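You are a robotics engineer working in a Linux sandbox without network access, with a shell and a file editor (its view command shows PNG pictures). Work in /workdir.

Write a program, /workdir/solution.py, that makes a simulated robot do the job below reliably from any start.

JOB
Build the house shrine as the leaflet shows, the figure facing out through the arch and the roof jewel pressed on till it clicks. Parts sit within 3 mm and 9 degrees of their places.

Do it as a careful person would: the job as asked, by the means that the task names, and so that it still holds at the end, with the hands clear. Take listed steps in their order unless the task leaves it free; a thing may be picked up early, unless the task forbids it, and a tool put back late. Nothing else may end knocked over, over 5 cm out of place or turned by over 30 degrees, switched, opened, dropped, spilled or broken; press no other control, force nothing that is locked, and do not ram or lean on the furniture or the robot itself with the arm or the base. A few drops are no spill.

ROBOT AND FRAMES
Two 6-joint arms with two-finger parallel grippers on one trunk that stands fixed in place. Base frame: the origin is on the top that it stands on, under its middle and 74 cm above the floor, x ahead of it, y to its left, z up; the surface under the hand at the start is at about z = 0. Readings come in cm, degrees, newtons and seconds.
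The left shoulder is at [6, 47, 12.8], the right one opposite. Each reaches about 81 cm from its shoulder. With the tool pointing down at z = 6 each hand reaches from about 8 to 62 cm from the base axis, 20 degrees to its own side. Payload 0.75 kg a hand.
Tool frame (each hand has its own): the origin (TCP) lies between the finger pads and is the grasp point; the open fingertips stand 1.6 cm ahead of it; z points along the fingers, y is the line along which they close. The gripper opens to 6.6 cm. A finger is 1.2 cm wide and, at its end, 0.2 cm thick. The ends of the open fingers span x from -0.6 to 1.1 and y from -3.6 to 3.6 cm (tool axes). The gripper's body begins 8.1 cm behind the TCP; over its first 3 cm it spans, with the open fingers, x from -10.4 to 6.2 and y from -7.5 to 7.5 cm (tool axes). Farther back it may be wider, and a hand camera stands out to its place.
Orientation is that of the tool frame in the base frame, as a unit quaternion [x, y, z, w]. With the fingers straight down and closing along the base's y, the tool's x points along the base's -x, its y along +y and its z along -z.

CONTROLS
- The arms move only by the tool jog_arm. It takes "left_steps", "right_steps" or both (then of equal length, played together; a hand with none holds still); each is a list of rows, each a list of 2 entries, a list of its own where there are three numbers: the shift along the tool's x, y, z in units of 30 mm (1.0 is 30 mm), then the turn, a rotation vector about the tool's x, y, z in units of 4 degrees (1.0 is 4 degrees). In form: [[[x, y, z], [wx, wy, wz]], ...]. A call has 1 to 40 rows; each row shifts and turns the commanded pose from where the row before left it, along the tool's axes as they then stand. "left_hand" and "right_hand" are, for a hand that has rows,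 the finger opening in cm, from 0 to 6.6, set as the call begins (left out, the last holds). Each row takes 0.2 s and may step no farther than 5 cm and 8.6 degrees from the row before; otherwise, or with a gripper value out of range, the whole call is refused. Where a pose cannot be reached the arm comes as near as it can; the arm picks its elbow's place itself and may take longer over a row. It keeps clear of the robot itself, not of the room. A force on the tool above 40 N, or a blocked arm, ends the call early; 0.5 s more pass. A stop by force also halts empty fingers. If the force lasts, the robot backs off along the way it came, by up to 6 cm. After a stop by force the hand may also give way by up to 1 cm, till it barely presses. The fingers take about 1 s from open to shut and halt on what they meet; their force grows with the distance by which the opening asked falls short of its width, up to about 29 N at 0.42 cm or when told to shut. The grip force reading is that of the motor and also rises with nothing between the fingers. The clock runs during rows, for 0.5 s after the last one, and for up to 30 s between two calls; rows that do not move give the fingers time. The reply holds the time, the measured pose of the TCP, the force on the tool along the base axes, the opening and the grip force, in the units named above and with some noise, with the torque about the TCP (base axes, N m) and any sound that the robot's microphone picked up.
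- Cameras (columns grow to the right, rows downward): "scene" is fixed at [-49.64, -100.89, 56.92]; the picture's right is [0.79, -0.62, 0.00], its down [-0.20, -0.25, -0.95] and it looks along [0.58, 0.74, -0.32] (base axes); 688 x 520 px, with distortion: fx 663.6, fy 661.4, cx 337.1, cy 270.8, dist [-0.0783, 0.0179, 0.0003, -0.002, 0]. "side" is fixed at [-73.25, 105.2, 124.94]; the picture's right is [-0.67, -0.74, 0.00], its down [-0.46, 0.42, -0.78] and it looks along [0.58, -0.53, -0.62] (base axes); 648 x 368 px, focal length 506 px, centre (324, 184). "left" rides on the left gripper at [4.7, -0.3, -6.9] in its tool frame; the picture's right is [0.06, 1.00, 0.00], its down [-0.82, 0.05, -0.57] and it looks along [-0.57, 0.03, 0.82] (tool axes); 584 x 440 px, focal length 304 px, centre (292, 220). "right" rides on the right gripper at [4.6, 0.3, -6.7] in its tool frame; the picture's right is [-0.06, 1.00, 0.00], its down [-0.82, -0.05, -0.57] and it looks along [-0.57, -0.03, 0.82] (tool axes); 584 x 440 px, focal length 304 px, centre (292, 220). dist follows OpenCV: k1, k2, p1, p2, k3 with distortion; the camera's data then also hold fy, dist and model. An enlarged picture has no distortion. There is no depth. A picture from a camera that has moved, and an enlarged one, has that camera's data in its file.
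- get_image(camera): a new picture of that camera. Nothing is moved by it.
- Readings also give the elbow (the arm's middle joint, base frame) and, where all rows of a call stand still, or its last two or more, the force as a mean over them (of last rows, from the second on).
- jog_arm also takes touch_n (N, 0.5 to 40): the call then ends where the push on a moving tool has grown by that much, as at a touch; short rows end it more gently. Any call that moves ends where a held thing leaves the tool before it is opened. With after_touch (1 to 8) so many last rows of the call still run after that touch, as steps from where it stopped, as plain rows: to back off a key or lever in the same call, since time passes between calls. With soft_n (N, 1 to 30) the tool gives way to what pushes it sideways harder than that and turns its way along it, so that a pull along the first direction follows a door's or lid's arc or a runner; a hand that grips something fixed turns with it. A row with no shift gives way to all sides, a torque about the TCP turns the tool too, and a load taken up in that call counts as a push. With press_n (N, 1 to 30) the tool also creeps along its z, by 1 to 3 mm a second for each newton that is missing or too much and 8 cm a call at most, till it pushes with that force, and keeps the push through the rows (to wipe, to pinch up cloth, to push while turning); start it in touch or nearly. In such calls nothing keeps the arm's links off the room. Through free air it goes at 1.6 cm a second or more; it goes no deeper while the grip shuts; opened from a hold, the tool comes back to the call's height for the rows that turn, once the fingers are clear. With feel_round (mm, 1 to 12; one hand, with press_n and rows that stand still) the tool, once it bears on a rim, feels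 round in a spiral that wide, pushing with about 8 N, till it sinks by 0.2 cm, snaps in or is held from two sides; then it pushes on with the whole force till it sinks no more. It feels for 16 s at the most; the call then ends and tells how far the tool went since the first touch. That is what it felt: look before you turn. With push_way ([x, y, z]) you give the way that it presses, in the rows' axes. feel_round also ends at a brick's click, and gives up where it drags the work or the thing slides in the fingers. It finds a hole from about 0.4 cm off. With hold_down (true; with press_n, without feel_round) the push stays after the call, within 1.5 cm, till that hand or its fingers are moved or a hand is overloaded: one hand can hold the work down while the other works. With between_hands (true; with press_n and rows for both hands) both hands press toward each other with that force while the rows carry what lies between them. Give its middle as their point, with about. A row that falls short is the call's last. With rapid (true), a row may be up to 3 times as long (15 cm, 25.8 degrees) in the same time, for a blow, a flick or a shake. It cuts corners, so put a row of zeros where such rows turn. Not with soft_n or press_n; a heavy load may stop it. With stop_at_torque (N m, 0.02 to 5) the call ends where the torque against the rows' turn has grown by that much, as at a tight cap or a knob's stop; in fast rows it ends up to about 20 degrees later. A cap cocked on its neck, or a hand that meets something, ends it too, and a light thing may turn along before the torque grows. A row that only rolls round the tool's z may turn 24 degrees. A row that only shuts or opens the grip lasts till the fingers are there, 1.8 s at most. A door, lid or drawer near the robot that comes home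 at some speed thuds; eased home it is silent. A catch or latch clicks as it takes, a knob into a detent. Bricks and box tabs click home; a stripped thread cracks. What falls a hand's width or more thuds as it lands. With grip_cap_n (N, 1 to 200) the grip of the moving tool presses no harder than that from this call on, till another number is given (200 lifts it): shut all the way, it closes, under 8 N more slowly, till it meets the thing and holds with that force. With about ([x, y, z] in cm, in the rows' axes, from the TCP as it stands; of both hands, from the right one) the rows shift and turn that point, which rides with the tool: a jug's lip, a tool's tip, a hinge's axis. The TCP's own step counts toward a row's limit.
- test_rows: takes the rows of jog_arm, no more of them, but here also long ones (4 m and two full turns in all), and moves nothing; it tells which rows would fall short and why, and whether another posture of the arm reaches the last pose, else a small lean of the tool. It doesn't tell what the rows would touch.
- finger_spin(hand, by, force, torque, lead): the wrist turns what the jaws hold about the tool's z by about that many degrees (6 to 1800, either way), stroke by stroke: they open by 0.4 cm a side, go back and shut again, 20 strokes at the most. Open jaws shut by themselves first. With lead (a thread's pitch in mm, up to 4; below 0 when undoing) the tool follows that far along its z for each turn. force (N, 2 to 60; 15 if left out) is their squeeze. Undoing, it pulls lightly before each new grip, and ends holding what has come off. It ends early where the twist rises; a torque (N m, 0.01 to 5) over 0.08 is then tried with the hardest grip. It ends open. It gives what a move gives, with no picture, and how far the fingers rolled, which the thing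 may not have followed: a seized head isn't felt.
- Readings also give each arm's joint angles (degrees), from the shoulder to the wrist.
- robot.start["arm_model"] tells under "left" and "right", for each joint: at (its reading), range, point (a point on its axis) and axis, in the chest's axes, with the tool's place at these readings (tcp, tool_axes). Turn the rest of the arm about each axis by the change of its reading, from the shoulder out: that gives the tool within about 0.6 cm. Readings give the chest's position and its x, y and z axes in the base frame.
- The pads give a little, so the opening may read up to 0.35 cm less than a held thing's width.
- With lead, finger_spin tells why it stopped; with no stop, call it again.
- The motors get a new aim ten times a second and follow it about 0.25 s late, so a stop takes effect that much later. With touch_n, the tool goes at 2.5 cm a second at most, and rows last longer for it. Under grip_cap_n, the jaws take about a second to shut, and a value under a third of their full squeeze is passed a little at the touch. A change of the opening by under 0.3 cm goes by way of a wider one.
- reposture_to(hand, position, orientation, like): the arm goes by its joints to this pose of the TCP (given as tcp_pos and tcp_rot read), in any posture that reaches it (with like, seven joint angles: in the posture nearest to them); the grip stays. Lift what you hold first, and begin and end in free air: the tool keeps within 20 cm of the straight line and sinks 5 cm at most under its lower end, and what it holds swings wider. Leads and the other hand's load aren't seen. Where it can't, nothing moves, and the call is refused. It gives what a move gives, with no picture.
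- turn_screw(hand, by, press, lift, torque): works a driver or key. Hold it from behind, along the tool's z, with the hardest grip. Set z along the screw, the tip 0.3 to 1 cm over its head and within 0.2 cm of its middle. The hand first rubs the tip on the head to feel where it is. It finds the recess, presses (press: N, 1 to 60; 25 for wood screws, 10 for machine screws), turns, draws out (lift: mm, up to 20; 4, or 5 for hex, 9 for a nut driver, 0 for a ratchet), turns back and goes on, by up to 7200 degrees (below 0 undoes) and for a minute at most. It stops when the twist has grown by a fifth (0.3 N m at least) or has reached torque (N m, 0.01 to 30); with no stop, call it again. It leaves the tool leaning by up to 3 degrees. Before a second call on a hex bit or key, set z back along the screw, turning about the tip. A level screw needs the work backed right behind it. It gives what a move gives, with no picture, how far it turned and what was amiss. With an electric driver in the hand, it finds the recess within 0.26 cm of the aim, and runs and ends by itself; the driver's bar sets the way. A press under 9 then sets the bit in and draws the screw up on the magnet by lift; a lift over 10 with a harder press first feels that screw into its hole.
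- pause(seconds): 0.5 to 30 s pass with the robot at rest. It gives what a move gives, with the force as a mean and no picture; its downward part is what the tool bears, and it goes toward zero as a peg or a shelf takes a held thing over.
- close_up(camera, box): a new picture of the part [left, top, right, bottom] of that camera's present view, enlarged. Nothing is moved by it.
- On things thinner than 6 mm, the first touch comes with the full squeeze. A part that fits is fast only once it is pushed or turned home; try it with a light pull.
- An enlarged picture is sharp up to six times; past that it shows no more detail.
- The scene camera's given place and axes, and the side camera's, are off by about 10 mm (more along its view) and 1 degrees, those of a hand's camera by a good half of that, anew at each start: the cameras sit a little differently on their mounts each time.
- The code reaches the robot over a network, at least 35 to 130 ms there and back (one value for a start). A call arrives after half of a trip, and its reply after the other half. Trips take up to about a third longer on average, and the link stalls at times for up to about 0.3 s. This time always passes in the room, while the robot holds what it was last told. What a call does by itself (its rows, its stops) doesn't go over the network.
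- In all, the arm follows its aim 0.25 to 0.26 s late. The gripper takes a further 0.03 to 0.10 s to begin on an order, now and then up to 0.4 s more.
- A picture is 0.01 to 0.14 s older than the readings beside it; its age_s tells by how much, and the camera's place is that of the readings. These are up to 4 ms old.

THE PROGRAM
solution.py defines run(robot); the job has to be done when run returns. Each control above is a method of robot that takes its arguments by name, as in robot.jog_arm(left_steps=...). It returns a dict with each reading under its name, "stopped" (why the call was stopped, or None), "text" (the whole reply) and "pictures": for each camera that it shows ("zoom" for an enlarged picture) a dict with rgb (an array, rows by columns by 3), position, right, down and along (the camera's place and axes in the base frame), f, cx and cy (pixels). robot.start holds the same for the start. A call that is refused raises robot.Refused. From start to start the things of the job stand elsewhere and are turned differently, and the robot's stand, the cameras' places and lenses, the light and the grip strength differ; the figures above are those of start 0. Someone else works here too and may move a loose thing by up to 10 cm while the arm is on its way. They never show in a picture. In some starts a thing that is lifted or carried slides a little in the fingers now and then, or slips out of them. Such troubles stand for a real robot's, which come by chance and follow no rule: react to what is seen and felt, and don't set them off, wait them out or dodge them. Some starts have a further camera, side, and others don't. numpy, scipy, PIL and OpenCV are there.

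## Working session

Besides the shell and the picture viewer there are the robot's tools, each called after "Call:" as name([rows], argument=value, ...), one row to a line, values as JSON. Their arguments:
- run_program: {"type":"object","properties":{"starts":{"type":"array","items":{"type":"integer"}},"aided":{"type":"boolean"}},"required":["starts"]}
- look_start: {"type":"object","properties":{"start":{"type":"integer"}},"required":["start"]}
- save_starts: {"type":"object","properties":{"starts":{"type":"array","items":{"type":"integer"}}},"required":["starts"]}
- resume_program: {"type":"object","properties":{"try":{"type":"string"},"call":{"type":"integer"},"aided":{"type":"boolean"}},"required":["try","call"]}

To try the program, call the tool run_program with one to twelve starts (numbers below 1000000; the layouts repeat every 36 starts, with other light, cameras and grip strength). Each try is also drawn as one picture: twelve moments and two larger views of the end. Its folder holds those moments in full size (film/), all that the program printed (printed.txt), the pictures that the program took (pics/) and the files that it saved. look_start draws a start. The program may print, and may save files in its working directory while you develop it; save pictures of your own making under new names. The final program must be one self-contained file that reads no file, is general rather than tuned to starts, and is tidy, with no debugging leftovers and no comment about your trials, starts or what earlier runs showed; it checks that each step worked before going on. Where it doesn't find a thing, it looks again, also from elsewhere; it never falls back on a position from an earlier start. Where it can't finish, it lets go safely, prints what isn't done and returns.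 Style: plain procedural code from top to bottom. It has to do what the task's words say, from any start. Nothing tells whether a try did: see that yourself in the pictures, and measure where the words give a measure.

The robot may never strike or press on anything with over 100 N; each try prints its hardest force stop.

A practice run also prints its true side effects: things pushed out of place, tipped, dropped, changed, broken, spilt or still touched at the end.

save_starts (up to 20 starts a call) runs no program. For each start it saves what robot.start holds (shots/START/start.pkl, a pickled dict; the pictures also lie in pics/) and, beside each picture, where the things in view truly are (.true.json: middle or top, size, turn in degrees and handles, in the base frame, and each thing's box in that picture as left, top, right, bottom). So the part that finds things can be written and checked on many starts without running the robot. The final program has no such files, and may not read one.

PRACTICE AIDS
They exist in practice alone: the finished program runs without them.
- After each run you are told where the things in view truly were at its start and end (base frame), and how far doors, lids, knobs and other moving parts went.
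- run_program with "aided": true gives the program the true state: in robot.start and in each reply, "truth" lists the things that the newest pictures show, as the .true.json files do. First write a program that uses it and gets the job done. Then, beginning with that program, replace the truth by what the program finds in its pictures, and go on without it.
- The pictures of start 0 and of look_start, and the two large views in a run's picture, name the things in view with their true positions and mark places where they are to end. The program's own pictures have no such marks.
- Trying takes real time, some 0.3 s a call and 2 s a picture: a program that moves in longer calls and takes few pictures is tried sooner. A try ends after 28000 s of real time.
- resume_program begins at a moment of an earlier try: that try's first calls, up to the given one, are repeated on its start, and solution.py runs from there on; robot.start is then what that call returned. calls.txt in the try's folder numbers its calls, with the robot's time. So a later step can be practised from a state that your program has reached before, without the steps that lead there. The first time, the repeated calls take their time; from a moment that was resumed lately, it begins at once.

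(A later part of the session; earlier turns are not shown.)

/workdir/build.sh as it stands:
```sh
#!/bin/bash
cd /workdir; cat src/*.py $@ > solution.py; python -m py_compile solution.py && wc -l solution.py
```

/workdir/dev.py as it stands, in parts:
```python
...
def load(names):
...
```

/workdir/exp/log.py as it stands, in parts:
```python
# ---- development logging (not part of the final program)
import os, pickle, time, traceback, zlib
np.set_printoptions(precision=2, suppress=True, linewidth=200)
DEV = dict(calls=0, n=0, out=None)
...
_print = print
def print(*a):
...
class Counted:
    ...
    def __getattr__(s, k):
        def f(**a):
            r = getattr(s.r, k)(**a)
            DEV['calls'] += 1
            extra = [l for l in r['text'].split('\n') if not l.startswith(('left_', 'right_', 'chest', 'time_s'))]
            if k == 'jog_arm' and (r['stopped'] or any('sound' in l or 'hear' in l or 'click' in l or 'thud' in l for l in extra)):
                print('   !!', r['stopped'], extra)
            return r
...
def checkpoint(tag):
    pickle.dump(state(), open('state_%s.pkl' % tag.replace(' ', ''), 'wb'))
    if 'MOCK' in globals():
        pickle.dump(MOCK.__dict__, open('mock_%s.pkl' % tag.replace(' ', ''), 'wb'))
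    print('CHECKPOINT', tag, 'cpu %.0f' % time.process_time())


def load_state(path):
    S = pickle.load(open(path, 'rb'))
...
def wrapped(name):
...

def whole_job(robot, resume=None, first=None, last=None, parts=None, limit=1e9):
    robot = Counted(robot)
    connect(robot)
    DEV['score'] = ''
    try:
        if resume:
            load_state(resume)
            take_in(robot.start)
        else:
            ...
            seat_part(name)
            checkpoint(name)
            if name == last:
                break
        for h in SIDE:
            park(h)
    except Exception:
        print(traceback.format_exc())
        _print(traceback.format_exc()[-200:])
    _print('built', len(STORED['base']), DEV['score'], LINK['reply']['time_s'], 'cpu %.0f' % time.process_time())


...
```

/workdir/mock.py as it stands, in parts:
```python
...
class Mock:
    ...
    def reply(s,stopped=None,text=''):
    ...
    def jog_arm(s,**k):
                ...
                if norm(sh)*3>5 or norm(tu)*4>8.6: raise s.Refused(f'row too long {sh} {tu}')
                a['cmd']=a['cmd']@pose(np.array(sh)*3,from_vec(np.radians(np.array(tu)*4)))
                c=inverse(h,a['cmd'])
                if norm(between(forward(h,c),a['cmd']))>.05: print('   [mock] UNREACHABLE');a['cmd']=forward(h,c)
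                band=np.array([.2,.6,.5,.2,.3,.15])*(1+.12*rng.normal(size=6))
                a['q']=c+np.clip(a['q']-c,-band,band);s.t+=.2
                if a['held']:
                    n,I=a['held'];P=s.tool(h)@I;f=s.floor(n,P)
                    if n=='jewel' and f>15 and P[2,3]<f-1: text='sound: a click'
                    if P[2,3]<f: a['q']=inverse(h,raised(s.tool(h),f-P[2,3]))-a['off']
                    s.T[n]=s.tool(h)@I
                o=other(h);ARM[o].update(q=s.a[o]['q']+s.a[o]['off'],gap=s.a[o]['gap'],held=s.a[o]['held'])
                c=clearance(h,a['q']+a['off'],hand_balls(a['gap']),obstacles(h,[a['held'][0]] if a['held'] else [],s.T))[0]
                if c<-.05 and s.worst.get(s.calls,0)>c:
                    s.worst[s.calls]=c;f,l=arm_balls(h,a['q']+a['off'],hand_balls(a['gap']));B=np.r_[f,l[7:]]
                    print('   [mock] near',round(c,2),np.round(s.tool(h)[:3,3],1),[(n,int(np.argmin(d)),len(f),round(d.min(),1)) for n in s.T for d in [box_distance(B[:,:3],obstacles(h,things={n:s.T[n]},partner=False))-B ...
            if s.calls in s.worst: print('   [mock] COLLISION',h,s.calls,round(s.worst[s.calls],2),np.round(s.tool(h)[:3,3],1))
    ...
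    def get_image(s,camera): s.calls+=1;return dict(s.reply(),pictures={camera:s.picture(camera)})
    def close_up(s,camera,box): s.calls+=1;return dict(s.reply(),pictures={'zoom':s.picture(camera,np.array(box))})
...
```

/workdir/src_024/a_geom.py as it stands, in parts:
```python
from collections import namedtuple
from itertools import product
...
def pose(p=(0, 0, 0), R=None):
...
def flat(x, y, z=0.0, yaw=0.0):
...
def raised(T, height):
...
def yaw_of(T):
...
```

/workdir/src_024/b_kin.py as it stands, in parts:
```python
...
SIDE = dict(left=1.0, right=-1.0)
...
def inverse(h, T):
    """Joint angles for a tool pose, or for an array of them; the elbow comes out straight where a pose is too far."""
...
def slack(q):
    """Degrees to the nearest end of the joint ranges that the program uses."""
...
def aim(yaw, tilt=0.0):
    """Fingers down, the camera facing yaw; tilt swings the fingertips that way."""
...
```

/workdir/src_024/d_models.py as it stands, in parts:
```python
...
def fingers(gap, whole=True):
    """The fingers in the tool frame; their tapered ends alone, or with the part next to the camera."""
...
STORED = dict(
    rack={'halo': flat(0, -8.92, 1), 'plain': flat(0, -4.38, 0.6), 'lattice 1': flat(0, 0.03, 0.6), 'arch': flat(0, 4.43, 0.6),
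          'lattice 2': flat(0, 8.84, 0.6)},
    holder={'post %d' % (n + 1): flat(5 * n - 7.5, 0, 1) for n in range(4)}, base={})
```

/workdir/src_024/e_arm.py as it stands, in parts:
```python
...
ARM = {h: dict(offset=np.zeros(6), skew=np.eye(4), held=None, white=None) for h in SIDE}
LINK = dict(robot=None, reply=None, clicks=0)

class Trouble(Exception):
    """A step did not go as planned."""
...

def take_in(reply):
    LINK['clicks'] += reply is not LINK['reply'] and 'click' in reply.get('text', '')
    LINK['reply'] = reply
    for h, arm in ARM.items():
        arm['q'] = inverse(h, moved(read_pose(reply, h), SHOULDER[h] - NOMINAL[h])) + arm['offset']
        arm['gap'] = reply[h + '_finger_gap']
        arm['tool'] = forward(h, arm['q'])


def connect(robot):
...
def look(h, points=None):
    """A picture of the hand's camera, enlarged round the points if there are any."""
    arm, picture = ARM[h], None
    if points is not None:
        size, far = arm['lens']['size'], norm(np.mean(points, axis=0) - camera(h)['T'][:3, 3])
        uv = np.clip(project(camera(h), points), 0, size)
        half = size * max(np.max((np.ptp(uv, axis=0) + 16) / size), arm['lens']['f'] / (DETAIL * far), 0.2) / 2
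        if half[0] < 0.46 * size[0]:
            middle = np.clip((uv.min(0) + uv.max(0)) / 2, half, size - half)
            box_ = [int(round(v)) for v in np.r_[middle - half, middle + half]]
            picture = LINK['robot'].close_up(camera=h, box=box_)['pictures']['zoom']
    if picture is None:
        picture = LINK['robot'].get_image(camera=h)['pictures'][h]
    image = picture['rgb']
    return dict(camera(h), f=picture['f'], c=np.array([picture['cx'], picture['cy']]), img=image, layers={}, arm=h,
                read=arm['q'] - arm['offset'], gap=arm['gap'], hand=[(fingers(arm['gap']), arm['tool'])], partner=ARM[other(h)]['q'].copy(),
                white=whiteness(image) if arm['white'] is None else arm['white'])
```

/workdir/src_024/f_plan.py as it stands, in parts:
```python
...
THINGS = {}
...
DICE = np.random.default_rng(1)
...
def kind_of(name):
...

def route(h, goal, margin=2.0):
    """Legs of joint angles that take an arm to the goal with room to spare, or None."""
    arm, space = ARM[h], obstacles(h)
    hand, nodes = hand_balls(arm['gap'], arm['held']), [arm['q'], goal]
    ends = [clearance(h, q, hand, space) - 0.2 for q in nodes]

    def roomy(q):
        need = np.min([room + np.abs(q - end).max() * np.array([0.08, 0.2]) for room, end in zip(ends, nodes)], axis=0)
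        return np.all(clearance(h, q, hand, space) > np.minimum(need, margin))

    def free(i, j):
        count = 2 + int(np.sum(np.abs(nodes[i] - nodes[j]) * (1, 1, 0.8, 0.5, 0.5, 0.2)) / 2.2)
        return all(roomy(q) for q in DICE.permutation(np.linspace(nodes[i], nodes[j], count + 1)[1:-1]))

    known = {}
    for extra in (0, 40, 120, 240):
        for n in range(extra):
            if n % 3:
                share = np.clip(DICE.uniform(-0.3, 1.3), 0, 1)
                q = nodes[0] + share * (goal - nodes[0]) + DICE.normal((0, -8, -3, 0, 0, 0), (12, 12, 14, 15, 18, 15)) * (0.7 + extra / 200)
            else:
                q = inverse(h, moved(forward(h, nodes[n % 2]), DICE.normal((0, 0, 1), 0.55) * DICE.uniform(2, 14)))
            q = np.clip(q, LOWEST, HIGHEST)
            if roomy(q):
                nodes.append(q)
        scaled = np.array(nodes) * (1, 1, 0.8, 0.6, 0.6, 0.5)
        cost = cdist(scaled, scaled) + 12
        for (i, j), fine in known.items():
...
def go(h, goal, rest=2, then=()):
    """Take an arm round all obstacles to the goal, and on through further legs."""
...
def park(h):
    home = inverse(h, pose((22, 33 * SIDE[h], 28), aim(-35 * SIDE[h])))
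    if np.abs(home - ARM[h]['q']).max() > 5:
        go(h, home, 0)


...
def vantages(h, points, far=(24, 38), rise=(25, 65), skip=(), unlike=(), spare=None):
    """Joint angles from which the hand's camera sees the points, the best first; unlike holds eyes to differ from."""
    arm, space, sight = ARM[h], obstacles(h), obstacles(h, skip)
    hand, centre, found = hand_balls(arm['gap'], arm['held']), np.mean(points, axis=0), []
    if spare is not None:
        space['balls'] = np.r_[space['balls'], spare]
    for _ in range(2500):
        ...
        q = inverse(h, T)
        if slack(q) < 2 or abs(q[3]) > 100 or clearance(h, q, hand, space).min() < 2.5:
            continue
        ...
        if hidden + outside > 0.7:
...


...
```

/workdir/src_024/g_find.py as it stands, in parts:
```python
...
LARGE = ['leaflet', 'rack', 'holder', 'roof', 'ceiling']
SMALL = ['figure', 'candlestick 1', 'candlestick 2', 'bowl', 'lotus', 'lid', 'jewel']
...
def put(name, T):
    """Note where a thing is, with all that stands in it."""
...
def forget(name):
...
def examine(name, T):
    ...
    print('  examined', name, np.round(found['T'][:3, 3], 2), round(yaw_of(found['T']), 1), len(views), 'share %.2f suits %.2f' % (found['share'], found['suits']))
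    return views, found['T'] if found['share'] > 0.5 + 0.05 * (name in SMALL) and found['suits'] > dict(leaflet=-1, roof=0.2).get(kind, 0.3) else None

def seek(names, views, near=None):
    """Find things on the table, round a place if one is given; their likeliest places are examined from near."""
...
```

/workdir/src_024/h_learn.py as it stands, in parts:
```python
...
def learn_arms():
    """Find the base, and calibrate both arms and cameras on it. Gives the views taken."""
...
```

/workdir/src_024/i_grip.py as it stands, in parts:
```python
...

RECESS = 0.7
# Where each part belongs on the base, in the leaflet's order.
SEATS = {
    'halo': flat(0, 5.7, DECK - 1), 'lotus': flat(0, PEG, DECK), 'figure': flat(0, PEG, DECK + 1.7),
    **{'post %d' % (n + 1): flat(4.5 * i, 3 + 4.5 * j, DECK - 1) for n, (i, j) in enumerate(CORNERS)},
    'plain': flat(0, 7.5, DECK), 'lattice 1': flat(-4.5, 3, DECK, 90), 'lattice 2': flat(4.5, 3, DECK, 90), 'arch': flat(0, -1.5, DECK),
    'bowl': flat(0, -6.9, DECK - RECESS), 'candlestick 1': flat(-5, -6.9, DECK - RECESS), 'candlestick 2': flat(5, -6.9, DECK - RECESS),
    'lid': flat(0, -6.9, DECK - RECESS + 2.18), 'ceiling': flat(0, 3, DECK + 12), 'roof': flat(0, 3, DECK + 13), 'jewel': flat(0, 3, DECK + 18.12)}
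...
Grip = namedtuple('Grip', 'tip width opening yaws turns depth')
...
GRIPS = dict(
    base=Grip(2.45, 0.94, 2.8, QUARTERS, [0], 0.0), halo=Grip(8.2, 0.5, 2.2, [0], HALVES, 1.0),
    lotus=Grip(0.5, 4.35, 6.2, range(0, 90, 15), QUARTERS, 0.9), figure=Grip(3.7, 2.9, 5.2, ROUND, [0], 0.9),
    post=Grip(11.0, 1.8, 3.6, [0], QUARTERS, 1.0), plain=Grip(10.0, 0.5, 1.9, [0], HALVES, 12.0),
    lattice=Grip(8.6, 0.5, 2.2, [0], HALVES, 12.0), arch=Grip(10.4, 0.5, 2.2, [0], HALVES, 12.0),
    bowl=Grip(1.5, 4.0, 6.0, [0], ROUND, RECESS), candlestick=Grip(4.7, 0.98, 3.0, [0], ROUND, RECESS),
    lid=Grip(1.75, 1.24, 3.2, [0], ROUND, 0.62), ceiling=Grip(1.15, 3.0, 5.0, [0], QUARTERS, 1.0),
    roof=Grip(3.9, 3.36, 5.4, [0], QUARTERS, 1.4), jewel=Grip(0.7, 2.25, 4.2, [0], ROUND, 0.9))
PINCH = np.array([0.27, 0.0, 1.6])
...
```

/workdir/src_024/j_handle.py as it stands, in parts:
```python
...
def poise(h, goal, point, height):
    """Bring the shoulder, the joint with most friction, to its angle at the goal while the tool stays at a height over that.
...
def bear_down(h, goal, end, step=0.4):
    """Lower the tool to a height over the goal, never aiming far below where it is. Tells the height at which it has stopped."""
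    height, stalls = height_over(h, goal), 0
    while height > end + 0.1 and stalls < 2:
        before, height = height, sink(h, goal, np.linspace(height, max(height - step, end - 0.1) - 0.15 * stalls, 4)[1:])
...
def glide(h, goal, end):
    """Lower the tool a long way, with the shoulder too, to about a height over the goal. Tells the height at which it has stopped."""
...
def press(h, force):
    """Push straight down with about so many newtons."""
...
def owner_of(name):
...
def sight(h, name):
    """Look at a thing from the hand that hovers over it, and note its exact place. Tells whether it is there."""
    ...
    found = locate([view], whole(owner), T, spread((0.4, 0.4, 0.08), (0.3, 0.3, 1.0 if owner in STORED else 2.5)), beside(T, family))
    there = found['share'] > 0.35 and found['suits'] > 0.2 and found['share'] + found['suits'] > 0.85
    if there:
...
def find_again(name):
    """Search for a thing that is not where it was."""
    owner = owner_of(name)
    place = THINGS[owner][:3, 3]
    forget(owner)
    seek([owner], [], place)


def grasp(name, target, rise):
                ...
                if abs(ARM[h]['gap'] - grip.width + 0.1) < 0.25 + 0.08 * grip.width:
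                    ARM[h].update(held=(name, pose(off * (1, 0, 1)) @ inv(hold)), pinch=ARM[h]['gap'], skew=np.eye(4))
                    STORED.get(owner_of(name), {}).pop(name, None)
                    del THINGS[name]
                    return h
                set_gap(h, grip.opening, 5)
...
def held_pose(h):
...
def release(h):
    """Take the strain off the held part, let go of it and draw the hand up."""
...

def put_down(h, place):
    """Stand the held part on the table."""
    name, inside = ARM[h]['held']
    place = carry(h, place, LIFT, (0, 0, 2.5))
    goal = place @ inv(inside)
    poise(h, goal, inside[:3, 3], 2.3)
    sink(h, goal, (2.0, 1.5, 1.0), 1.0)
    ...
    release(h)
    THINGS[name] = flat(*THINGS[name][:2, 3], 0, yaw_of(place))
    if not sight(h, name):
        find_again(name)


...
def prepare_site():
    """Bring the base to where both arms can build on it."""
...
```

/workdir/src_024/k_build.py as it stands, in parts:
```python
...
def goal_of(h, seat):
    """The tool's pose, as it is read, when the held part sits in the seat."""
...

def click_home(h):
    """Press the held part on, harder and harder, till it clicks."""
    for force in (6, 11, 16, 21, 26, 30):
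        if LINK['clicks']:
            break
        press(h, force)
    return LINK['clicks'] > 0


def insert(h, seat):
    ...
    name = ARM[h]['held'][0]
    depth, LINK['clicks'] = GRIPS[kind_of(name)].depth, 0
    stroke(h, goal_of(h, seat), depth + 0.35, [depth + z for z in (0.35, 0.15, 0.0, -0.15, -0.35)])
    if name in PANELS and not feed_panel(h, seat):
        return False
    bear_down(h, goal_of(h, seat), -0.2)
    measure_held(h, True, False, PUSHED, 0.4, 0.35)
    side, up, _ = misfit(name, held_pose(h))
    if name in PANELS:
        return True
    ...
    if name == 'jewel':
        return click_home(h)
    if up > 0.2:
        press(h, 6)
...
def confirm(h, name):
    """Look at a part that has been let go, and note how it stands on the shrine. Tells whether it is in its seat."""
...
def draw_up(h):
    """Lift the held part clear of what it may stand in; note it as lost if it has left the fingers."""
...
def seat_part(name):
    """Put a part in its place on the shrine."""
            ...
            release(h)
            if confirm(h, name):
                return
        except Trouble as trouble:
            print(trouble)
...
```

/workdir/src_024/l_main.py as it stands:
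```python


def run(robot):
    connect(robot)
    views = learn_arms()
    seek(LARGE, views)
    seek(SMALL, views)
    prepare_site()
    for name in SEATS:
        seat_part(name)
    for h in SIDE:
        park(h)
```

```bash
cd /workdir && python - <<'EOF'
import re
def sub(f,a,b,n=1):
    s=open(f).read(); assert a in s,(f,a); open(f,'w').write(s.replace(a,b) if n==0 else s.replace(a,b,n))
sub('src/a_geom.py','from collections import namedtuple','import re\nfrom collections import namedtuple')
sub('src/e_arm.py',"reply=None, clicks=0)","reply=None, clicked=False)")
sub('src/e_arm.py','''def take_in(reply):
    LINK['clicks'] += reply is not LINK['reply'] and 'click' in reply.get('text', '')
    LINK['reply'] = reply
''','''def listen(reply):
    """Note whether the jewel's catch was last heard to take, or to let go."""
    for sound in re.findall('click|snap|pop', ' '.join(re.findall('heard:.*', reply.get('text', '')))):
        LINK['clicked'] = sound != 'pop'
    return reply


def take_in(reply):
    LINK['reply'] = listen(reply)
''')
sub('src/e_arm.py',"LINK['robot'].close_up(camera=h, box=box_)['pictures']","listen(LINK['robot'].close_up(camera=h, box=box_))['pictures']")
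sub('src/e_arm.py',"LINK['robot'].get_image(camera=h)['pictures']","listen(LINK['robot'].get_image(camera=h))['pictures']")
sub('src/f_plan.py','''    known = {}
    for extra in (0, 40, 120, 240):
        for n in range(extra):
            if n % 3:''','''    known = {}
    for extra in (0, 40, 120, 240, 400):
        for n in range(extra):
            if n % 5 == 4:
                q = home(h) + DICE.normal(0, 15, 6)
            elif n % 3:''')
sub('src/f_plan.py','''def route(h, goal, margin=2.0):''','''def home(h):
    return inverse(h, pose((22, 33 * SIDE[h], 28), aim(-35 * SIDE[h])))


def route(h, goal, margin=2.0):''')
sub('src/f_plan.py','''    home = inverse(h, pose((22, 33 * SIDE[h], 28), aim(-35 * SIDE[h])))
    if np.abs(home - ARM[h]['q']).max() > 5:
        go(h, home, 0)''','''    if np.abs(home(h) - ARM[h]['q']).max() > 5:
        go(h, home(h), 0)''')
sub('src/f_plan.py',"if slack(q) < 2 or abs(q[3]) > 100 or","if slack(q) < 2 or abs(q[3]) > 100 or q[0] > 110 or")
sub('src/g_find.py','''    return views, found['T'] if found['share'] > 0.5 + 0.05 * (name in SMALL) and found['suits'] > dict(leaflet=-1, roof=0.2).get(kind, 0.3) else None''',
'''    least = -1 if name == 'leaflet' else 0.1 if found['share'] > 0.8 else 0.2 if name in ('roof', 'base') else 0.3
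    return views, found['T'] if found['share'] > 0.5 + 0.05 * (name in SMALL) and found['suits'] > least else None''')
sub('src/i_grip.py','RECESS = 0.7','RECESS = 0.6')
sub('src/i_grip.py','jewel=Grip(0.7,','jewel=Grip(0.85,')
sub('src/j_handle.py',"while height > end + 0.1 and stalls < 2:","while height > end + 0.1 and stalls < 2 and not LINK['clicked']:")
sub('src/j_handle.py',"there = found['share'] > 0.35 and found['suits'] > 0.2 and found['share'] + found['suits'] > 0.85","there = found['share'] > 0.35 and found['share'] + found['suits'] > 0.8")
sub('src/j_handle.py','''    place = THINGS[owner][:3, 3]
    forget(owner)
    seek([owner], [], place)
''','''    before = THINGS[owner]
    forget(owner)
    try:
        seek([owner], [], before[:3, 3])
    finally:
        put(owner, THINGS.get(owner, before))
''')
sub('src/j_handle.py',"pinch=ARM[h]['gap'], skew=np.eye(4))\n                    STORED.get(owner_of(name), {}).pop(name, None)\n                    del THINGS[name]\n",
 "pinch=ARM[h]['gap'], skew=np.eye(4))\n                    STORED.get(owner_of(name), {}).pop(name, None)\n                    ARM[h]['origin'] = THINGS.pop(name)\n")
sub('src/j_handle.py','''    """Stand the held part on the table."""''','''    """Stand the held part at a place on the table, or back where it came from."""''')
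sub('src/j_handle.py','''    THINGS[name] = flat(*THINGS[name][:2, 3], 0, yaw_of(place))
    if not sight(h, name):
        find_again(name)
''','''    THINGS[name] = pose((*THINGS[name][:2, 3], place[2, 3]), place[:3, :3])
''')
sub('src/j_handle.py','''    put_down(h, place)


def look_after''','''    put_down(h, place)
    if not sight(h, name):
        find_again(name)


def look_after''')
sub('src/k_build.py','''    """Press the held part on, harder and harder, till it clicks."""
    for force in (6, 11, 16, 21, 26, 30):
        if LINK['clicks']:
            break
        press(h, force)
    return LINK['clicks'] > 0
''','''    """Press the held jewel on, a little harder each time, till it clicks."""
    for force in (6, 9, 12):
        if not LINK['clicked']:
            press(h, force)
''')
sub('src/k_build.py',"    depth, LINK['clicks'] = GRIPS[kind_of(name)].depth, 0\n","    depth, LINK['clicked'] = GRIPS[kind_of(name)].depth, False\n")
sub('src/k_build.py','''    bear_down(h, goal_of(h, seat), -0.2)
    measure_held''','''    bear_down(h, goal_of(h, seat), -0.2)
    if name == 'jewel' and LINK['clicked']:
        return True
    measure_held''')
sub('src/k_build.py','''        return click_home(h)
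    if up > 0.2:''','''        click_home(h)
        return True
    if up > 0.2:''')
sub('src/k_build.py','''            if confirm(h, name):
                return
''','''            seated = confirm(h, name)
            if LINK['clicked'] if name == 'jewel' else seated:
                return
''')
sub('src/j_handle.py',"and stalls < 2 and not LINK['clicked']:","and stalls < 2 and not (LINK['clicked'] and ARM[h]['held'] and ARM[h]['held'][0] == 'jewel'):")
sub('exp/log.py',"LINK['clicks']","LINK['clicked']")
sub('exp/log.py',"'cpu %.0f' % time.process_time())\n\n\ndef run","'cpu %.0f' % time.process_time(), 'MB', resource.getrusage(0).ru_maxrss // 1024)\n\n\ndef run")
sub('exp/log.py',"import os, pickle,","import os, resource, pickle,")
sub('exp/log.py',"print('   !!', r['stopped'], extra)","print('   !!', (r['stopped'] or '')[:90], [l for l in extra if 'heard' in l])\n                DEV['score'] += '!' if r['stopped'] else '~'")
sub('exp/log.py',"_print(traceback.format_exc()[-200:])","_print(traceback.format_exc()[-90:])")
sub('mock.py',"if n=='jewel' and f>15 and P[2,3]<f-1: text='sound: a click'","if n=='jewel' and f>15 and P[2,3]<f-.2: text='heard: snap'")
EOF
grep -n "clicks" src/*.py exp/log.py; python - <<'EOF'
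import glob,pickle,re,os
os.chdir('/workdir')
from dev import *
# waist angles of all recorded vantages
qs=[]
for f in glob.glob('runs/024_*/rec/*.pkl'):
    R=pickle.load(open(f,'rb'))
    for v in R['views']: qs.append((v['read'][0],v['T'][0,3],R['kind']=='gauge'))
qs=np.array(qs);print(np.percentile(qs[:,0],[0,1,5,50,90,95,99,100]),np.percentile(qs[:,1],[0,1,5,10,50]),(qs[:,0]>110).mean(),(qs[qs[:,2]>0,0]>110).mean(),(qs[qs[:,2]>0,0]>100).mean())
EOF
```

```text
src/k_build.py:176:    """Press the held jewel on, a little harder each time, till it clicks."""
[-53.9  -33.39  -5.46  61.81  91.84 103.18 132.18 145.29] [-18.54  -8.84   2.25   8.25  25.56] 0.039525691699604744 0.02510460251046025 0.0502092050209205
```

```bash
cd /workdir && python - <<'EOF'
def sub(f,a,b,n=1):
    s=open(f).read(); assert a in s,(f,a); open(f,'w').write(s.replace(a,b) if n==0 else s.replace(a,b,n))
sub('src/j_handle.py',"and stalls < 2 and not (LINK['clicked'] and ARM[h]['held'] and ARM[h]['held'][0] == 'jewel'):","and stalls < 2 and not LINK['clicked']:")
sub('src/e_arm.py',"LINK['clicked'] = sound != 'pop'","LINK['clicked'] = sound != 'pop' and 'roof' in STORED['base']")
sub('src/k_build.py',"    depth, LINK['clicked'] = GRIPS[kind_of(name)].depth, False\n","    depth = GRIPS[kind_of(name)].depth\n")
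sub('src/k_build.py',"    if name == 'jewel' and LINK['clicked']:\n","    if LINK['clicked']:\n")
open('src/l_main.py','w').write('''

# ---------------------------------------------------------------- the job

FAILURES = (Trouble, ArithmeticError, LookupError, ValueError, cv2.error)


def put_back(h):
    """Return what a hand still holds to where it was taken from."""
    if ARM[h]['held'] and ARM[h]['held'][0] != 'base':
        draw_up(h)
        if ARM[h]['held']:
            put_down(h, ARM[h]['origin'])


def let_go(h):
    """Lower what a hand still holds onto whatever is under it, and open the fingers."""
    if ARM[h]['held']:
        name, inside = ARM[h]['held']
        goal = raised(ARM[h]['tool'], -held_pose(h)[2, 3])
        poise(h, ARM[h]['tool'], inside[:3, 3], 0.0)
        glide(h, goal, 0.0)
        release(h)


def run(robot):
    connect(robot)
    done = []
    try:
        views = learn_arms()
        seek(LARGE, views)
        seek(SMALL, views)
        prepare_site()
        for name in SEATS:
            seat_part(name)
            done.append(name)
    except FAILURES + (robot.Refused,) as failure:
        print('Stopped:', failure)
    for step, h in product((put_back, let_go, park), SIDE):
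        try:
            step(h)
        except FAILURES + (robot.Refused,) as failure:
            print('While clearing the hands:', failure)
    left = [name for name in SEATS if name not in done]
    print('Not done: ' + ', '.join(left) if left else 'The shrine is built, and the jewel has clicked.')
''')
s=open('exp/log.py').read()
a=s.index('def whole_job'); 
s=s[:a]+'''@wrapped('seat_part')
def _(inner, name):
    if DEV.get('parts') and kind_of(name) not in DEV['parts'] or name in STORED['base']:
        return
    if LINK['reply']['time_s'] > DEV['limit']:
        raise Trouble('time limit')
    print('=====', name)
    DEV['score'] += ' ' + name[:2]
    try:
        inner(name)
    except Exception:
        print(traceback.format_exc())
        raise
    checkpoint(name)
    if name == DEV.get('last'):
        raise Trouble('last part')


@wrapped('prepare_site')
def _(inner):
    if not STORED['base']:
        checkpoint('survey')
        inner()
        checkpoint('site')


@wrapped('learn_arms')
def _(inner):
    if not DEV.get('resume'):
        return inner()
    load_state(DEV['resume'])
    take_in(LINK['robot'].start)
    return []


@wrapped('run')
def _(inner, robot):
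    DEV.update(score='', limit=DEV.get('limit', 3000))
    tag = os.environ.get('FROM')
    if tag:
        MOCK.__dict__.update(pickle.load(open('mock_%s.pkl' % tag.replace(' ', ''), 'rb')))
        MOCK.cpu = 0
        MOCK.start.update(MOCK.reply())
        DEV.update(resume='state_%s.pkl' % tag.replace(' ', ''), last=os.environ.get('TO'))
    inner(Counted(robot))
    _print('built', len(STORED['base']), LINK['clicked'], DEV['score'], 'cpu %.0f' % time.process_time(), 'MB', resource.getrusage(0).ru_maxrss // 1024)
'''
open('exp/log.py','w').write(s)
EOF
ls /tmp/mock_start5 | tr '\n' ' '; (OMP_NUM_THREADS=1 FROM=ceiling timeout 500 python mock.py 5 exp/log.py 2>&1 | grep -v "sink\|poise" | cut -c1-170 | tail -30)
```

```text
mock_arch.pkl mock_bowl.pkl mock_candlestick1.pkl mock_candlestick2.pkl mock_ceiling.pkl mock_figure.pkl mock_halo.pkl mock_jewel.pkl mock_lattice1.pkl mock_lattice2.pkl mock_lid.pkl mock_lotus.pkl mock_plain.pkl mock_post1.pkl mock_post2.pkl mock_post3.pkl mock_post4.pkl mock_roof.pkl mock_site.pkl mock_survey.pkl rec state_arch.pkl state_bowl.pkl state_candlestick1.pkl state_candlestick2.pkl state_ceiling.pkl state_figure.pkl state_halo.pkl state_jewel.pkl state_lattice1.pkl state_lattice2.pkl state_lid.pkl state_lotus.pkl state_plain.pkl state_post1.pkl state_post2.pkl state_post3.pkl state_post4.pkl state_roof.pkl state_site.pkl state_survey.pkl trace.txt 1266.2 ===== roof
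1280.2   sight 1 roof left True share 0.84 suits 0.68 [ 0.05 -0.07  0.01 -0.02  0.04 -0.06]
   [mock] grasp roof [-0.2  -0.02  0.17]
1287.8   grasped roof left gap 3.26 0 tilt 24
1299.8   gauge 2 roof +- OK 0.89 [0.83 0.93] moved [ 0.05 -0.03 -0.03 -0.2   0.11 -0.04] off [ 0.17 -0.03  3.39 -0.04 -0.31 -0.23] sd [0.57 1.37 1.15]
1313.6   gauge 3 roof ++- OK 0.89 [0.83 0.89 0.93] moved [-0.    0.01  0.02 -0.03 -0.04  0.02] off [0.03 0.07 2.33 0.02 0.15 0.07] sd [0.38 0.37 0.38]
1326.2   gauge 4 roof +- OK 0.91 [0.88 0.94] moved [-0.    0.    0.01  0.03 -0.05  0.01] off [-0.02 -0.   -0.   -0.01 -0.24 -0.05] sd [0.81 0.39 0.53]
1326.2   >> insert True
   [mock] release roof [ 0.   -0.03  0.    0.27  0.11 -0.09]
1330.8   gauge 5 roof +- OK 0.86 [0.86] moved [-0.   -0.    0.01 -0.02 -0.   -0.09] off [-0.   -0.    0.01 -0.02 -0.   -0.09] sd [0.86 0.47 0.58]
1330.8   >> confirm True
1330.8 CHECKPOINT roof cpu 24
1330.8 ===== jewel
1345.4   sight 6 jewel right True share 1.00 suits 0.88 [-0.    0.09 -0.01  0.    0.02  0.  ]
   [mock] grasp jewel [-0.15  0.24  0.34]
1353.0   grasped jewel right gap 2.15 0 tilt 36
1365.4   gauge 7 jewel ++ OK 1.00 [1. 1.] moved [-0.07  0.02  0.03 -0.02  0.23  0.  ] off [-0.11  0.01  2.99  0.14  0.49  0.  ] sd [0.67 0.69 0.53]
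1376.4   gauge 8 jewel +++ OK 0.95 [0.89 0.98 0.99] moved [-0.01 -0.01  0.   -0.07  0.04 -0.03] off [ 0.05  0.02  1.89 -0.06 -0.08  0.  ] sd [0.43 0.45 0.43]
1385.8    !!  ['heard: snap']
1387.4   >> insert True
   [mock] release jewel [-0.    0.02  0.03  1.77 -0.6  -0.  ]
1392.0   gauge 9 jewel ++ OK 0.97 [0.98 0.97] moved [-0.    0.    0.    0.01  0.06  0.  ] off [ 0.   -0.    0.    0.01  0.06 -0.  ] sd [0.51 0.52 0.48]
1392.0   >> confirm True
1392.0 CHECKPOINT jewel cpu 38
1399.2 The shrine is built, and the jewel has clicked.
built 18 True  ro. je~. cpu 38 MB 257
sim 1399.200000000126 calls 814 pics 254 cpu 28.249006489000003 mock cpu 9.586179674999999
```

```bash
cd /workdir && ./build.sh exp/log.py
```

```text
2238 solution.py
```

Call:
run_program(starts=[1008,1009,1011,1012,1014,1016,1017])

```text
start 1008: the program ran to its end; ended at 1361 s after 608 calls; force stops 0; side effects: none; picture: runs/025_start1008/film.png
truly, at the start (base frame, cm): shrine base middle [17.3, 3.4, 1.7], turned -88.0 degrees; lotus seat middle [37.3, 0.4, 1.3], turned -165.0 degrees; robed figure middle [47.5, -1.9, 3.7], turned -47.0 degrees; leaf halo middle [32.0, -29.4, 6.6], turned -7.0 degrees; lattice panel middle [34.1, -11.7, 6.5], turned -7.0 degrees; arch panel middle [33.6, -16.1, 6.5], turned -7.0 degrees; lattice panel middle [33.1, -20.5, 6.5], turned -7.0 degrees; plain panel middle [32.6, -24.8, 6.5], turned -7.0 degrees; grooved post middle [17.2, 33.8, 8.0], turned -68.0 degrees; grooved post middle [19.0, 29.1, 8.0], turned -68.0 degrees; grooved post middle [20.9, 24.5, 8.0], turned -68.0 degrees; grooved post middle [22.8, 19.8, 8.0], turned -68.0 degrees; ceiling board middle [42.1, 22.8, 1.2], turned -107.0 degrees; shrine roof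 middle [42.6, 44.2, 3.0], turned -51.0 degrees; candlestick middle [31.4, 1.8, 3.2], turned -53.0 degrees; candlestick middle [60.2, -25.0, 3.2], turned 144.0 degrees
truly, at the end (base frame, cm): shrine base middle [17.8, -5.1, 1.7], turned -101.0 degrees; lotus seat middle [20.4, -5.6, 3.7], turned 169.0 degrees; robed figure middle [20.5, -5.6, 7.8], turned -101.0 degrees; leaf halo middle [23.4, -6.2, 7.0], turned -101.0 degrees; lattice panel middle [20.0, -10.0, 8.3], turned -10.0 degrees; arch panel middle [16.3, -4.8, 8.3], turned -101.0 degrees; lattice panel middle [21.5, -1.2, 8.3], turned 170.0 degrees; plain panel middle [25.1, -6.4, 8.3], turned -100.0 degrees; grooved post middle [26.0, -2.1, 8.4], turned -103.0 degrees; grooved post middle [24.3, -10.9, 8.4], turned -101.0 degrees; grooved post middle [17.1, -0.4, 8.4], turned -10.0 degrees; grooved post middle [15.5, -9.3, 8.4], turned 81.0 degrees; ceiling board middle [42.1, 22.8, 1.2], turned -107.0 degrees; shrine roof middle [42.6, 44.2, 3.0], turned -51.0 degrees; candlestick middle [31.4, 1.8, 3.2], turned -53.0 degrees; candlestick middle [60.2, -25.0, 3.2], turned 144.0 degrees
built 11 False  ha. lo. fi. po. po. po. po. pl. la. la. ar. bo cpu 344 MB 490

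start 1009: the program ran to its end; ended at 959 s after 394 calls; force stops 0; side effects: none; picture: runs/025_start1009/film.png
truly, at the start (base frame, cm): shrine base middle [20.9, 1.5, 1.7], turned -65.0 degrees; lotus seat middle [41.6, -3.6, 1.3], turned 179.0 degrees; robed figure middle [35.2, -31.9, 3.7], turned 47.0 degrees; leaf halo middle [43.7, -42.3, 6.6], turned 1.0 degrees; lattice panel middle [43.5, -24.6, 6.5], turned 1.0 degrees; arch panel middle [43.6, -29.0, 6.5], turned 1.0 degrees; lattice panel middle [43.6, -33.4, 6.5], turned 1.0 degrees; plain panel middle [43.7, -37.8, 6.5], turned 1.0 degrees; grooved post middle [25.4, 36.3, 8.0], turned -108.0 degrees; grooved post middle [23.9, 31.5, 8.0], turned -108.0 degrees; grooved post middle [22.3, 26.8, 8.0], turned -108.0 degrees; grooved post middle [20.7, 22.0, 8.0], turned -108.0 degrees; ceiling board middle [43.7, 16.1, 1.2], turned -95.0 degrees; shrine roof middle [49.6, 39.5, 3.0], turned 60.0 degrees; candlestick middle [43.1, -14.8, 3.2], turned -55.0 degrees; candlestick middle [32.0, -23.4, 3.2], turned -86.0 degrees
truly, at the end (base frame, cm): shrine base middle [21.4, -6.3, 1.7], turned -65.0 degrees; lotus seat middle [23.8, -5.2, 3.7], turned 115.0 degrees; robed figure middle [23.8, -5.2, 7.8], turned -64.0 degrees; leaf halo middle [26.5, -4.0, 7.0], turned -65.0 degrees; lattice panel middle [43.5, -24.7, 6.5], turned 0.0 degrees; arch panel middle [43.5, -29.0, 6.5], turned 0.0 degrees; lattice panel middle [43.5, -33.4, 6.5], turned 0.0 degrees; plain panel middle [43.5, -37.8, 6.5], turned 0.0 degrees; grooved post middle [21.9, -11.0, 8.4], turned -155.0 degrees; grooved post middle [18.2, -2.8, 8.4], turned 115.0 degrees; grooved post middle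 [30.1, -7.3, 8.4], turned 114.0 degrees; grooved post middle [26.3, 0.8, 8.4], turned 114.0 degrees; ceiling board middle [43.7, 16.1, 1.2], turned -95.0 degrees; shrine roof middle [49.6, 39.5, 3.0], turned 60.0 degrees; candlestick middle [43.1, -14.8, 3.2], turned -55.0 degrees; candlestick middle [32.0, -23.4, 3.2], turned -86.0 degrees
built 7 False  ha. lo. fi. po. po. po. po. pl cpu 225 MB 487

start 1011: the program ran to its end; ended at 1037 s after 428 calls; force stops 0; side effects: none; picture: runs/025_start1011/film.png
truly, at the start (base frame, cm): shrine base middle [35.2, 2.1, 1.7], turned -90.0 degrees; lotus seat middle [9.2, -10.7, 1.3], turned -147.0 degrees; robed figure middle [49.5, -26.9, 3.7], turned 51.0 degrees; leaf halo middle [41.2, -31.4, 6.6], turned 2.0 degrees; lattice panel middle [40.7, -13.7, 6.5], turned 2.0 degrees; arch panel middle [40.8, -18.1, 6.5], turned 2.0 degrees; lattice panel middle [41.0, -22.5, 6.5], turned 2.0 degrees; plain panel middle [41.1, -26.9, 6.5], turned 2.0 degrees; grooved post middle [17.0, 30.4, 8.0], turned -71.0 degrees; grooved post middle [18.6, 25.7, 8.0], turned -71.0 degrees; grooved post middle [20.2, 20.9, 8.0], turned -71.0 degrees; grooved post middle [21.8, 16.2, 8.0], turned -71.0 degrees; ceiling board middle [41.9, 20.4, 1.2], turned -94.0 degrees; shrine roof middle [52.8, 40.2, 3.0], turned -174.0 degrees; candlestick middle [33.6, -45.4, 3.2], turned -80.0 degrees; candlestick middle [48.3, -2.8, 3.2], turned 137.0 degrees
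truly, at the end (base frame, cm): shrine base middle [23.4, -2.9, 1.7], turned -78.0 degrees; lotus seat middle [26.0, -2.3, 3.7], turned 12.0 degrees; robed figure middle [26.1, -2.3, 7.8], turned -77.0 degrees; leaf halo middle [29.0, -1.7, 7.0], turned -78.0 degrees; lattice panel middle [40.7, -13.7, 6.5], turned 1.0 degrees; arch panel middle [40.8, -18.1, 6.5], turned 1.0 degrees; lattice panel middle [40.9, -22.5, 6.5], turned 1.0 degrees; plain panel middle [41.0, -26.9, 6.5], turned 1.0 degrees; grooved post middle [29.8, 3.0, 8.4], turned -79.0 degrees; grooved post middle [31.6, -5.8, 8.4], turned -78.0 degrees; grooved post middle [21.0, 1.2, 8.4], turned -78.0 degrees; grooved post middle [22.8, -7.7, 8.4], turned -78.0 degrees; ceiling board middle [41.9, 20.4, 1.2], turned -94.0 degrees; shrine roof middle [52.8, 40.2, 3.0], turned -174.0 degrees; candlestick middle [33.6, -45.4, 3.2], turned -80.0 degrees; candlestick middle [48.3, -2.8, 3.2], turned 137.0 degrees
built 7 False  ha. lo. fi. po. po. po. po. pl cpu 259 MB 527

start 1012: the program ran to its end; ended at 1702 s after 784 calls; force stops 0; side effects: none; picture: runs/025_start1012/film.png
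truly, at the start (base frame, cm): shrine base middle [36.1, 11.2, 1.7], turned -88.0 degrees; lotus seat middle [13.5, 11.7, 1.3], turned -111.0 degrees; robed figure middle [38.0, -1.7, 3.7], turned 22.0 degrees; leaf halo middle [41.7, -31.8, 6.6], turned 19.0 degrees; lattice panel middle [36.0, -15.0, 6.5], turned 19.0 degrees; arch panel middle [37.4, -19.2, 6.5], turned 19.0 degrees; lattice panel middle [38.8, -23.3, 6.5], turned 19.0 degrees; plain panel middle [40.3, -27.5, 6.5], turned 19.0 degrees; grooved post middle [19.2, 47.0, 8.0], turned -96.0 degrees; grooved post middle [18.6, 42.1, 8.0], turned -96.0 degrees; grooved post middle [18.1, 37.1, 8.0], turned -96.0 degrees; grooved post middle [17.5, 32.1, 8.0], turned -96.0 degrees; ceiling board middle [31.8, 30.9, 1.2], turned -92.0 degrees; shrine roof middle [34.8, 51.5, 3.0], turned 93.0 degrees; candlestick middle [15.9, -4.1, 3.2], turned -66.0 degrees; candlestick middle [6.6, -9.8, 3.2], turned -98.0 degrees
truly, at the end (base frame, cm): shrine base middle [30.5, -0.5, 1.7], turned -77.0 degrees; lotus seat middle [33.2, 0.1, 3.7], turned -167.0 degrees; robed figure middle [33.2, 0.1, 7.8], turned -76.0 degrees; leaf halo middle [36.1, 0.8, 7.0], turned -78.0 degrees; lattice panel middle [34.5, -4.2, 8.3], turned 13.0 degrees; arch panel middle [29.0, -0.7, 8.3], turned 103.0 degrees; lattice panel middle [32.6, 4.6, 8.3], turned 13.0 degrees; plain panel middle [37.8, 1.2, 8.3], turned 103.0 degrees; grooved post middle [30.0, -5.2, 8.4], turned -167.0 degrees; grooved post middle [28.1, 3.6, 8.4], turned 13.0 degrees; grooved post middle [38.9, -3.2, 8.4], turned 103.0 degrees; grooved post middle [36.9, 5.6, 8.4], turned 103.0 degrees; ceiling board middle [31.8, 30.9, 1.2], turned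 -92.0 degrees; shrine roof middle [34.8, 51.5, 3.0], turned 93.0 degrees; candlestick middle [22.8, 2.9, 5.0], turned -130.0 degrees; candlestick middle [24.9, -6.8, 5.0], turned -160.0 degrees
built 15 False  ha. lo. fi. po. po. po. po. pl. la. la. ar. bo. ca. ca. li. ce cpu 375 MB 473

start 1014: the program ran to its end; ended at 2489 s after 1133 calls; force stops 0; side effects: none; picture: runs/025_start1014/film.png
truly, at the start (base frame, cm): shrine base middle [34.5, -1.8, 1.7], turned -98.0 degrees; lotus seat middle [16.7, 1.3, 1.3], turned -63.0 degrees; robed figure middle [46.3, -16.4, 3.7], turned 71.0 degrees; leaf halo middle [33.3, -42.5, 6.6], turned 7.0 degrees; lattice panel middle [31.1, -24.9, 6.5], turned 7.0 degrees; arch panel middle [31.7, -29.3, 6.5], turned 7.0 degrees; lattice panel middle [32.2, -33.7, 6.5], turned 7.0 degrees; plain panel middle [32.8, -38.0, 6.5], turned 7.0 degrees; grooved post middle [28.5, 32.9, 8.0], turned -98.0 degrees; grooved post middle [27.7, 28.0, 8.0], turned -98.0 degrees; grooved post middle [27.0, 23.0, 8.0], turned -98.0 degrees; grooved post middle [26.3, 18.1, 8.0], turned -98.0 degrees; ceiling board middle [44.4, 16.3, 1.2], turned -92.0 degrees; shrine roof middle [46.5, 37.8, 3.0], turned -72.0 degrees; candlestick middle [44.2, -40.8, 3.2], turned -153.0 degrees; candlestick middle [17.3, -13.4, 3.2], turned -91.0 degrees
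truly, at the end (base frame, cm): shrine base middle [20.4, -3.3, 1.7], turned -86.0 degrees; lotus seat middle [23.1, -3.1, 3.7], turned 95.0 degrees; robed figure middle [23.1, -3.1, 7.8], turned -83.0 degrees; lattice panel middle [23.7, -7.6, 8.3], turned 4.0 degrees; arch panel middle [18.9, -3.4, 8.3], turned 94.0 degrees; lattice panel middle [23.1, 1.4, 8.3], turned 4.0 degrees; plain panel middle [27.9, -2.8, 8.3], turned -86.0 degrees; grooved post middle [19.2, -7.9, 8.4], turned -176.0 degrees; grooved post middle [18.6, 1.1, 8.4], turned 94.0 degrees; grooved post middle [28.2, -7.3, 8.4], turned 92.0 degrees; grooved post middle [27.6, 1.7, 8.4], turned 93.0 degrees; ceiling board middle [23.4, -3.2, 15.6], turned 4.0 degrees; shrine roof middle [23.4, -3.2, 18.4], turned 94.0 degrees; candlestick middle [13.9, -8.8, 5.0], turned -149.0 degrees; candlestick middle [13.3, 1.3, 5.0], turned 153.0 degrees; censer middle [13.5, -3.7, 3.2], turned 45.0 degrees
built 17 False  ha. lo. fi. po. po. po. po. pl. la. lafx. ar. bo. ca. ca. li. ce. ro. je cpu 505 MB 502

start 1016: the program ran to its end; ended at 946 s after 409 calls; force stops 0; side effects: none; picture: runs/025_start1016/film.png
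truly, at the start (base frame, cm): shrine base middle [39.6, 1.1, 1.7], turned -91.0 degrees; lotus seat middle [22.6, 3.5, 1.3], turned 163.0 degrees; robed figure middle [29.3, -22.0, 3.7], turned -139.0 degrees; leaf halo middle [40.1, -38.6, 6.6], turned -6.0 degrees; lattice panel middle [41.9, -20.9, 6.5], turned -6.0 degrees; arch panel middle [41.5, -25.3, 6.5], turned -6.0 degrees; lattice panel middle [41.0, -29.7, 6.5], turned -6.0 degrees; plain panel middle [40.6, -34.1, 6.5], turned -6.0 degrees; grooved post middle [21.4, 33.9, 8.0], turned -74.0 degrees; grooved post middle [22.7, 29.1, 8.0], turned -74.0 degrees; grooved post middle [24.1, 24.3, 8.0], turned -74.0 degrees; grooved post middle [25.4, 19.5, 8.0], turned -74.0 degrees; ceiling board middle [40.2, 18.1, 1.2], turned -99.0 degrees; shrine roof middle [51.0, 39.0, 3.0], turned 30.0 degrees; candlestick middle [38.8, -14.4, 3.2], turned -102.0 degrees; candlestick middle [25.8, -13.7, 3.2], turned -38.0 degrees
truly, at the end (base frame, cm): shrine base middle [23.1, -3.1, 1.7], turned -79.0 degrees; lotus seat middle [25.7, -2.6, 3.7], turned -79.0 degrees; robed figure middle [25.8, -2.6, 7.8], turned -79.0 degrees; leaf halo middle [28.7, -2.1, 7.0], turned -79.0 degrees; lattice panel middle [41.9, -20.9, 6.5], turned -6.0 degrees; arch panel middle [41.5, -25.3, 6.5], turned -6.0 degrees; lattice panel middle [41.0, -29.7, 6.5], turned -6.0 degrees; plain panel middle [40.6, -34.1, 6.5], turned -6.0 degrees; grooved post middle [22.4, -7.8, 8.4], turned 11.0 degrees; grooved post middle [20.8, 1.0, 8.4], turned -169.0 degrees; grooved post middle [31.2, -6.1, 8.4], turned -79.0 degrees; grooved post middle [29.6, 2.7, 8.4], turned -80.0 degrees; ceiling board middle [40.2, 18.1, 1.2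], turned -99.0 degrees; shrine roof middle [51.0, 39.0, 3.0], turned 30.0 degrees; candlestick middle [38.8, -14.4, 3.2], turned -102.0 degrees; candlestick middle [25.8, -13.7, 3.2], turned -38.0 degrees
built 7 False  ha. lo. fi. po. po. po. po. pl cpu 223 MB 478

start 1017: the program ran to its end; ended at 1785 s after 641 calls; force stops 0; side effects: none; picture: runs/025_start1017/film.png
truly, at the start (base frame, cm): shrine base middle [40.4, -0.7, 1.7], turned -78.0 degrees; lotus seat middle [23.5, -15.1, 1.3], turned -108.0 degrees; robed figure middle [25.6, -7.7, 3.7], turned -91.0 degrees; leaf halo middle [39.8, -39.8, 6.6], turned 0.0 degrees; lattice panel middle [39.8, -22.0, 6.5], turned 0.0 degrees; arch panel middle [39.8, -26.4, 6.5], turned 0.0 degrees; lattice panel middle [39.8, -30.8, 6.5], turned 0.0 degrees; plain panel middle [39.8, -35.3, 6.5], turned 0.0 degrees; grooved post middle [27.2, 32.0, 8.0], turned -74.0 degrees; grooved post middle [28.6, 27.2, 8.0], turned -74.0 degrees; grooved post middle [30.0, 22.4, 8.0], turned -74.0 degrees; grooved post middle [31.3, 17.6, 8.0], turned -74.0 degrees; ceiling board middle [43.3, 19.0, 1.2], turned -87.0 degrees; shrine roof middle [58.9, 40.9, 3.0], turned 80.0 degrees; candlestick middle [9.3, -21.2, 3.2], turned 38.0 degrees; candlestick middle [50.8, -44.2, 3.2], turned -128.0 degrees
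truly, at the end (base frame, cm): shrine base middle [22.9, -2.8, 1.7], turned -77.0 degrees; lotus seat middle [25.5, -2.1, 3.7], turned -167.0 degrees; robed figure middle [16.7, -36.3, 3.7], turned -76.0 degrees; leaf halo middle [28.5, -1.5, 7.0], turned -77.0 degrees; lattice panel middle [39.8, -22.0, 6.5], turned 0.0 degrees; arch panel middle [39.8, -26.5, 6.5], turned 0.0 degrees; lattice panel middle [39.8, -30.8, 6.5], turned 0.0 degrees; plain panel middle [39.7, -35.2, 6.5], turned 0.0 degrees; grooved post middle [27.2, 32.0, 8.0], turned -74.0 degrees; grooved post middle [28.6, 27.2, 8.0], turned -74.0 degrees; grooved post middle [30.0, 22.4, 8.0], turned -74.0 degrees; grooved post middle [31.3, 17.6, 8.0], turned -74.0 degrees; ceiling board middle [43.3, 19.0, 1.2], turned -87.0 degrees; shrine roof middle [58.9, 40.9, 3.0], turned 80.0 degrees; candlestick middle [9.3, -21.2, 3.2], turned 38.0 degrees; candlestick middle [50.8, -44.2, 3.2], turned -128.0 degrees
built 2 False  haxx. lo. fi cpu 582 MB 498
```

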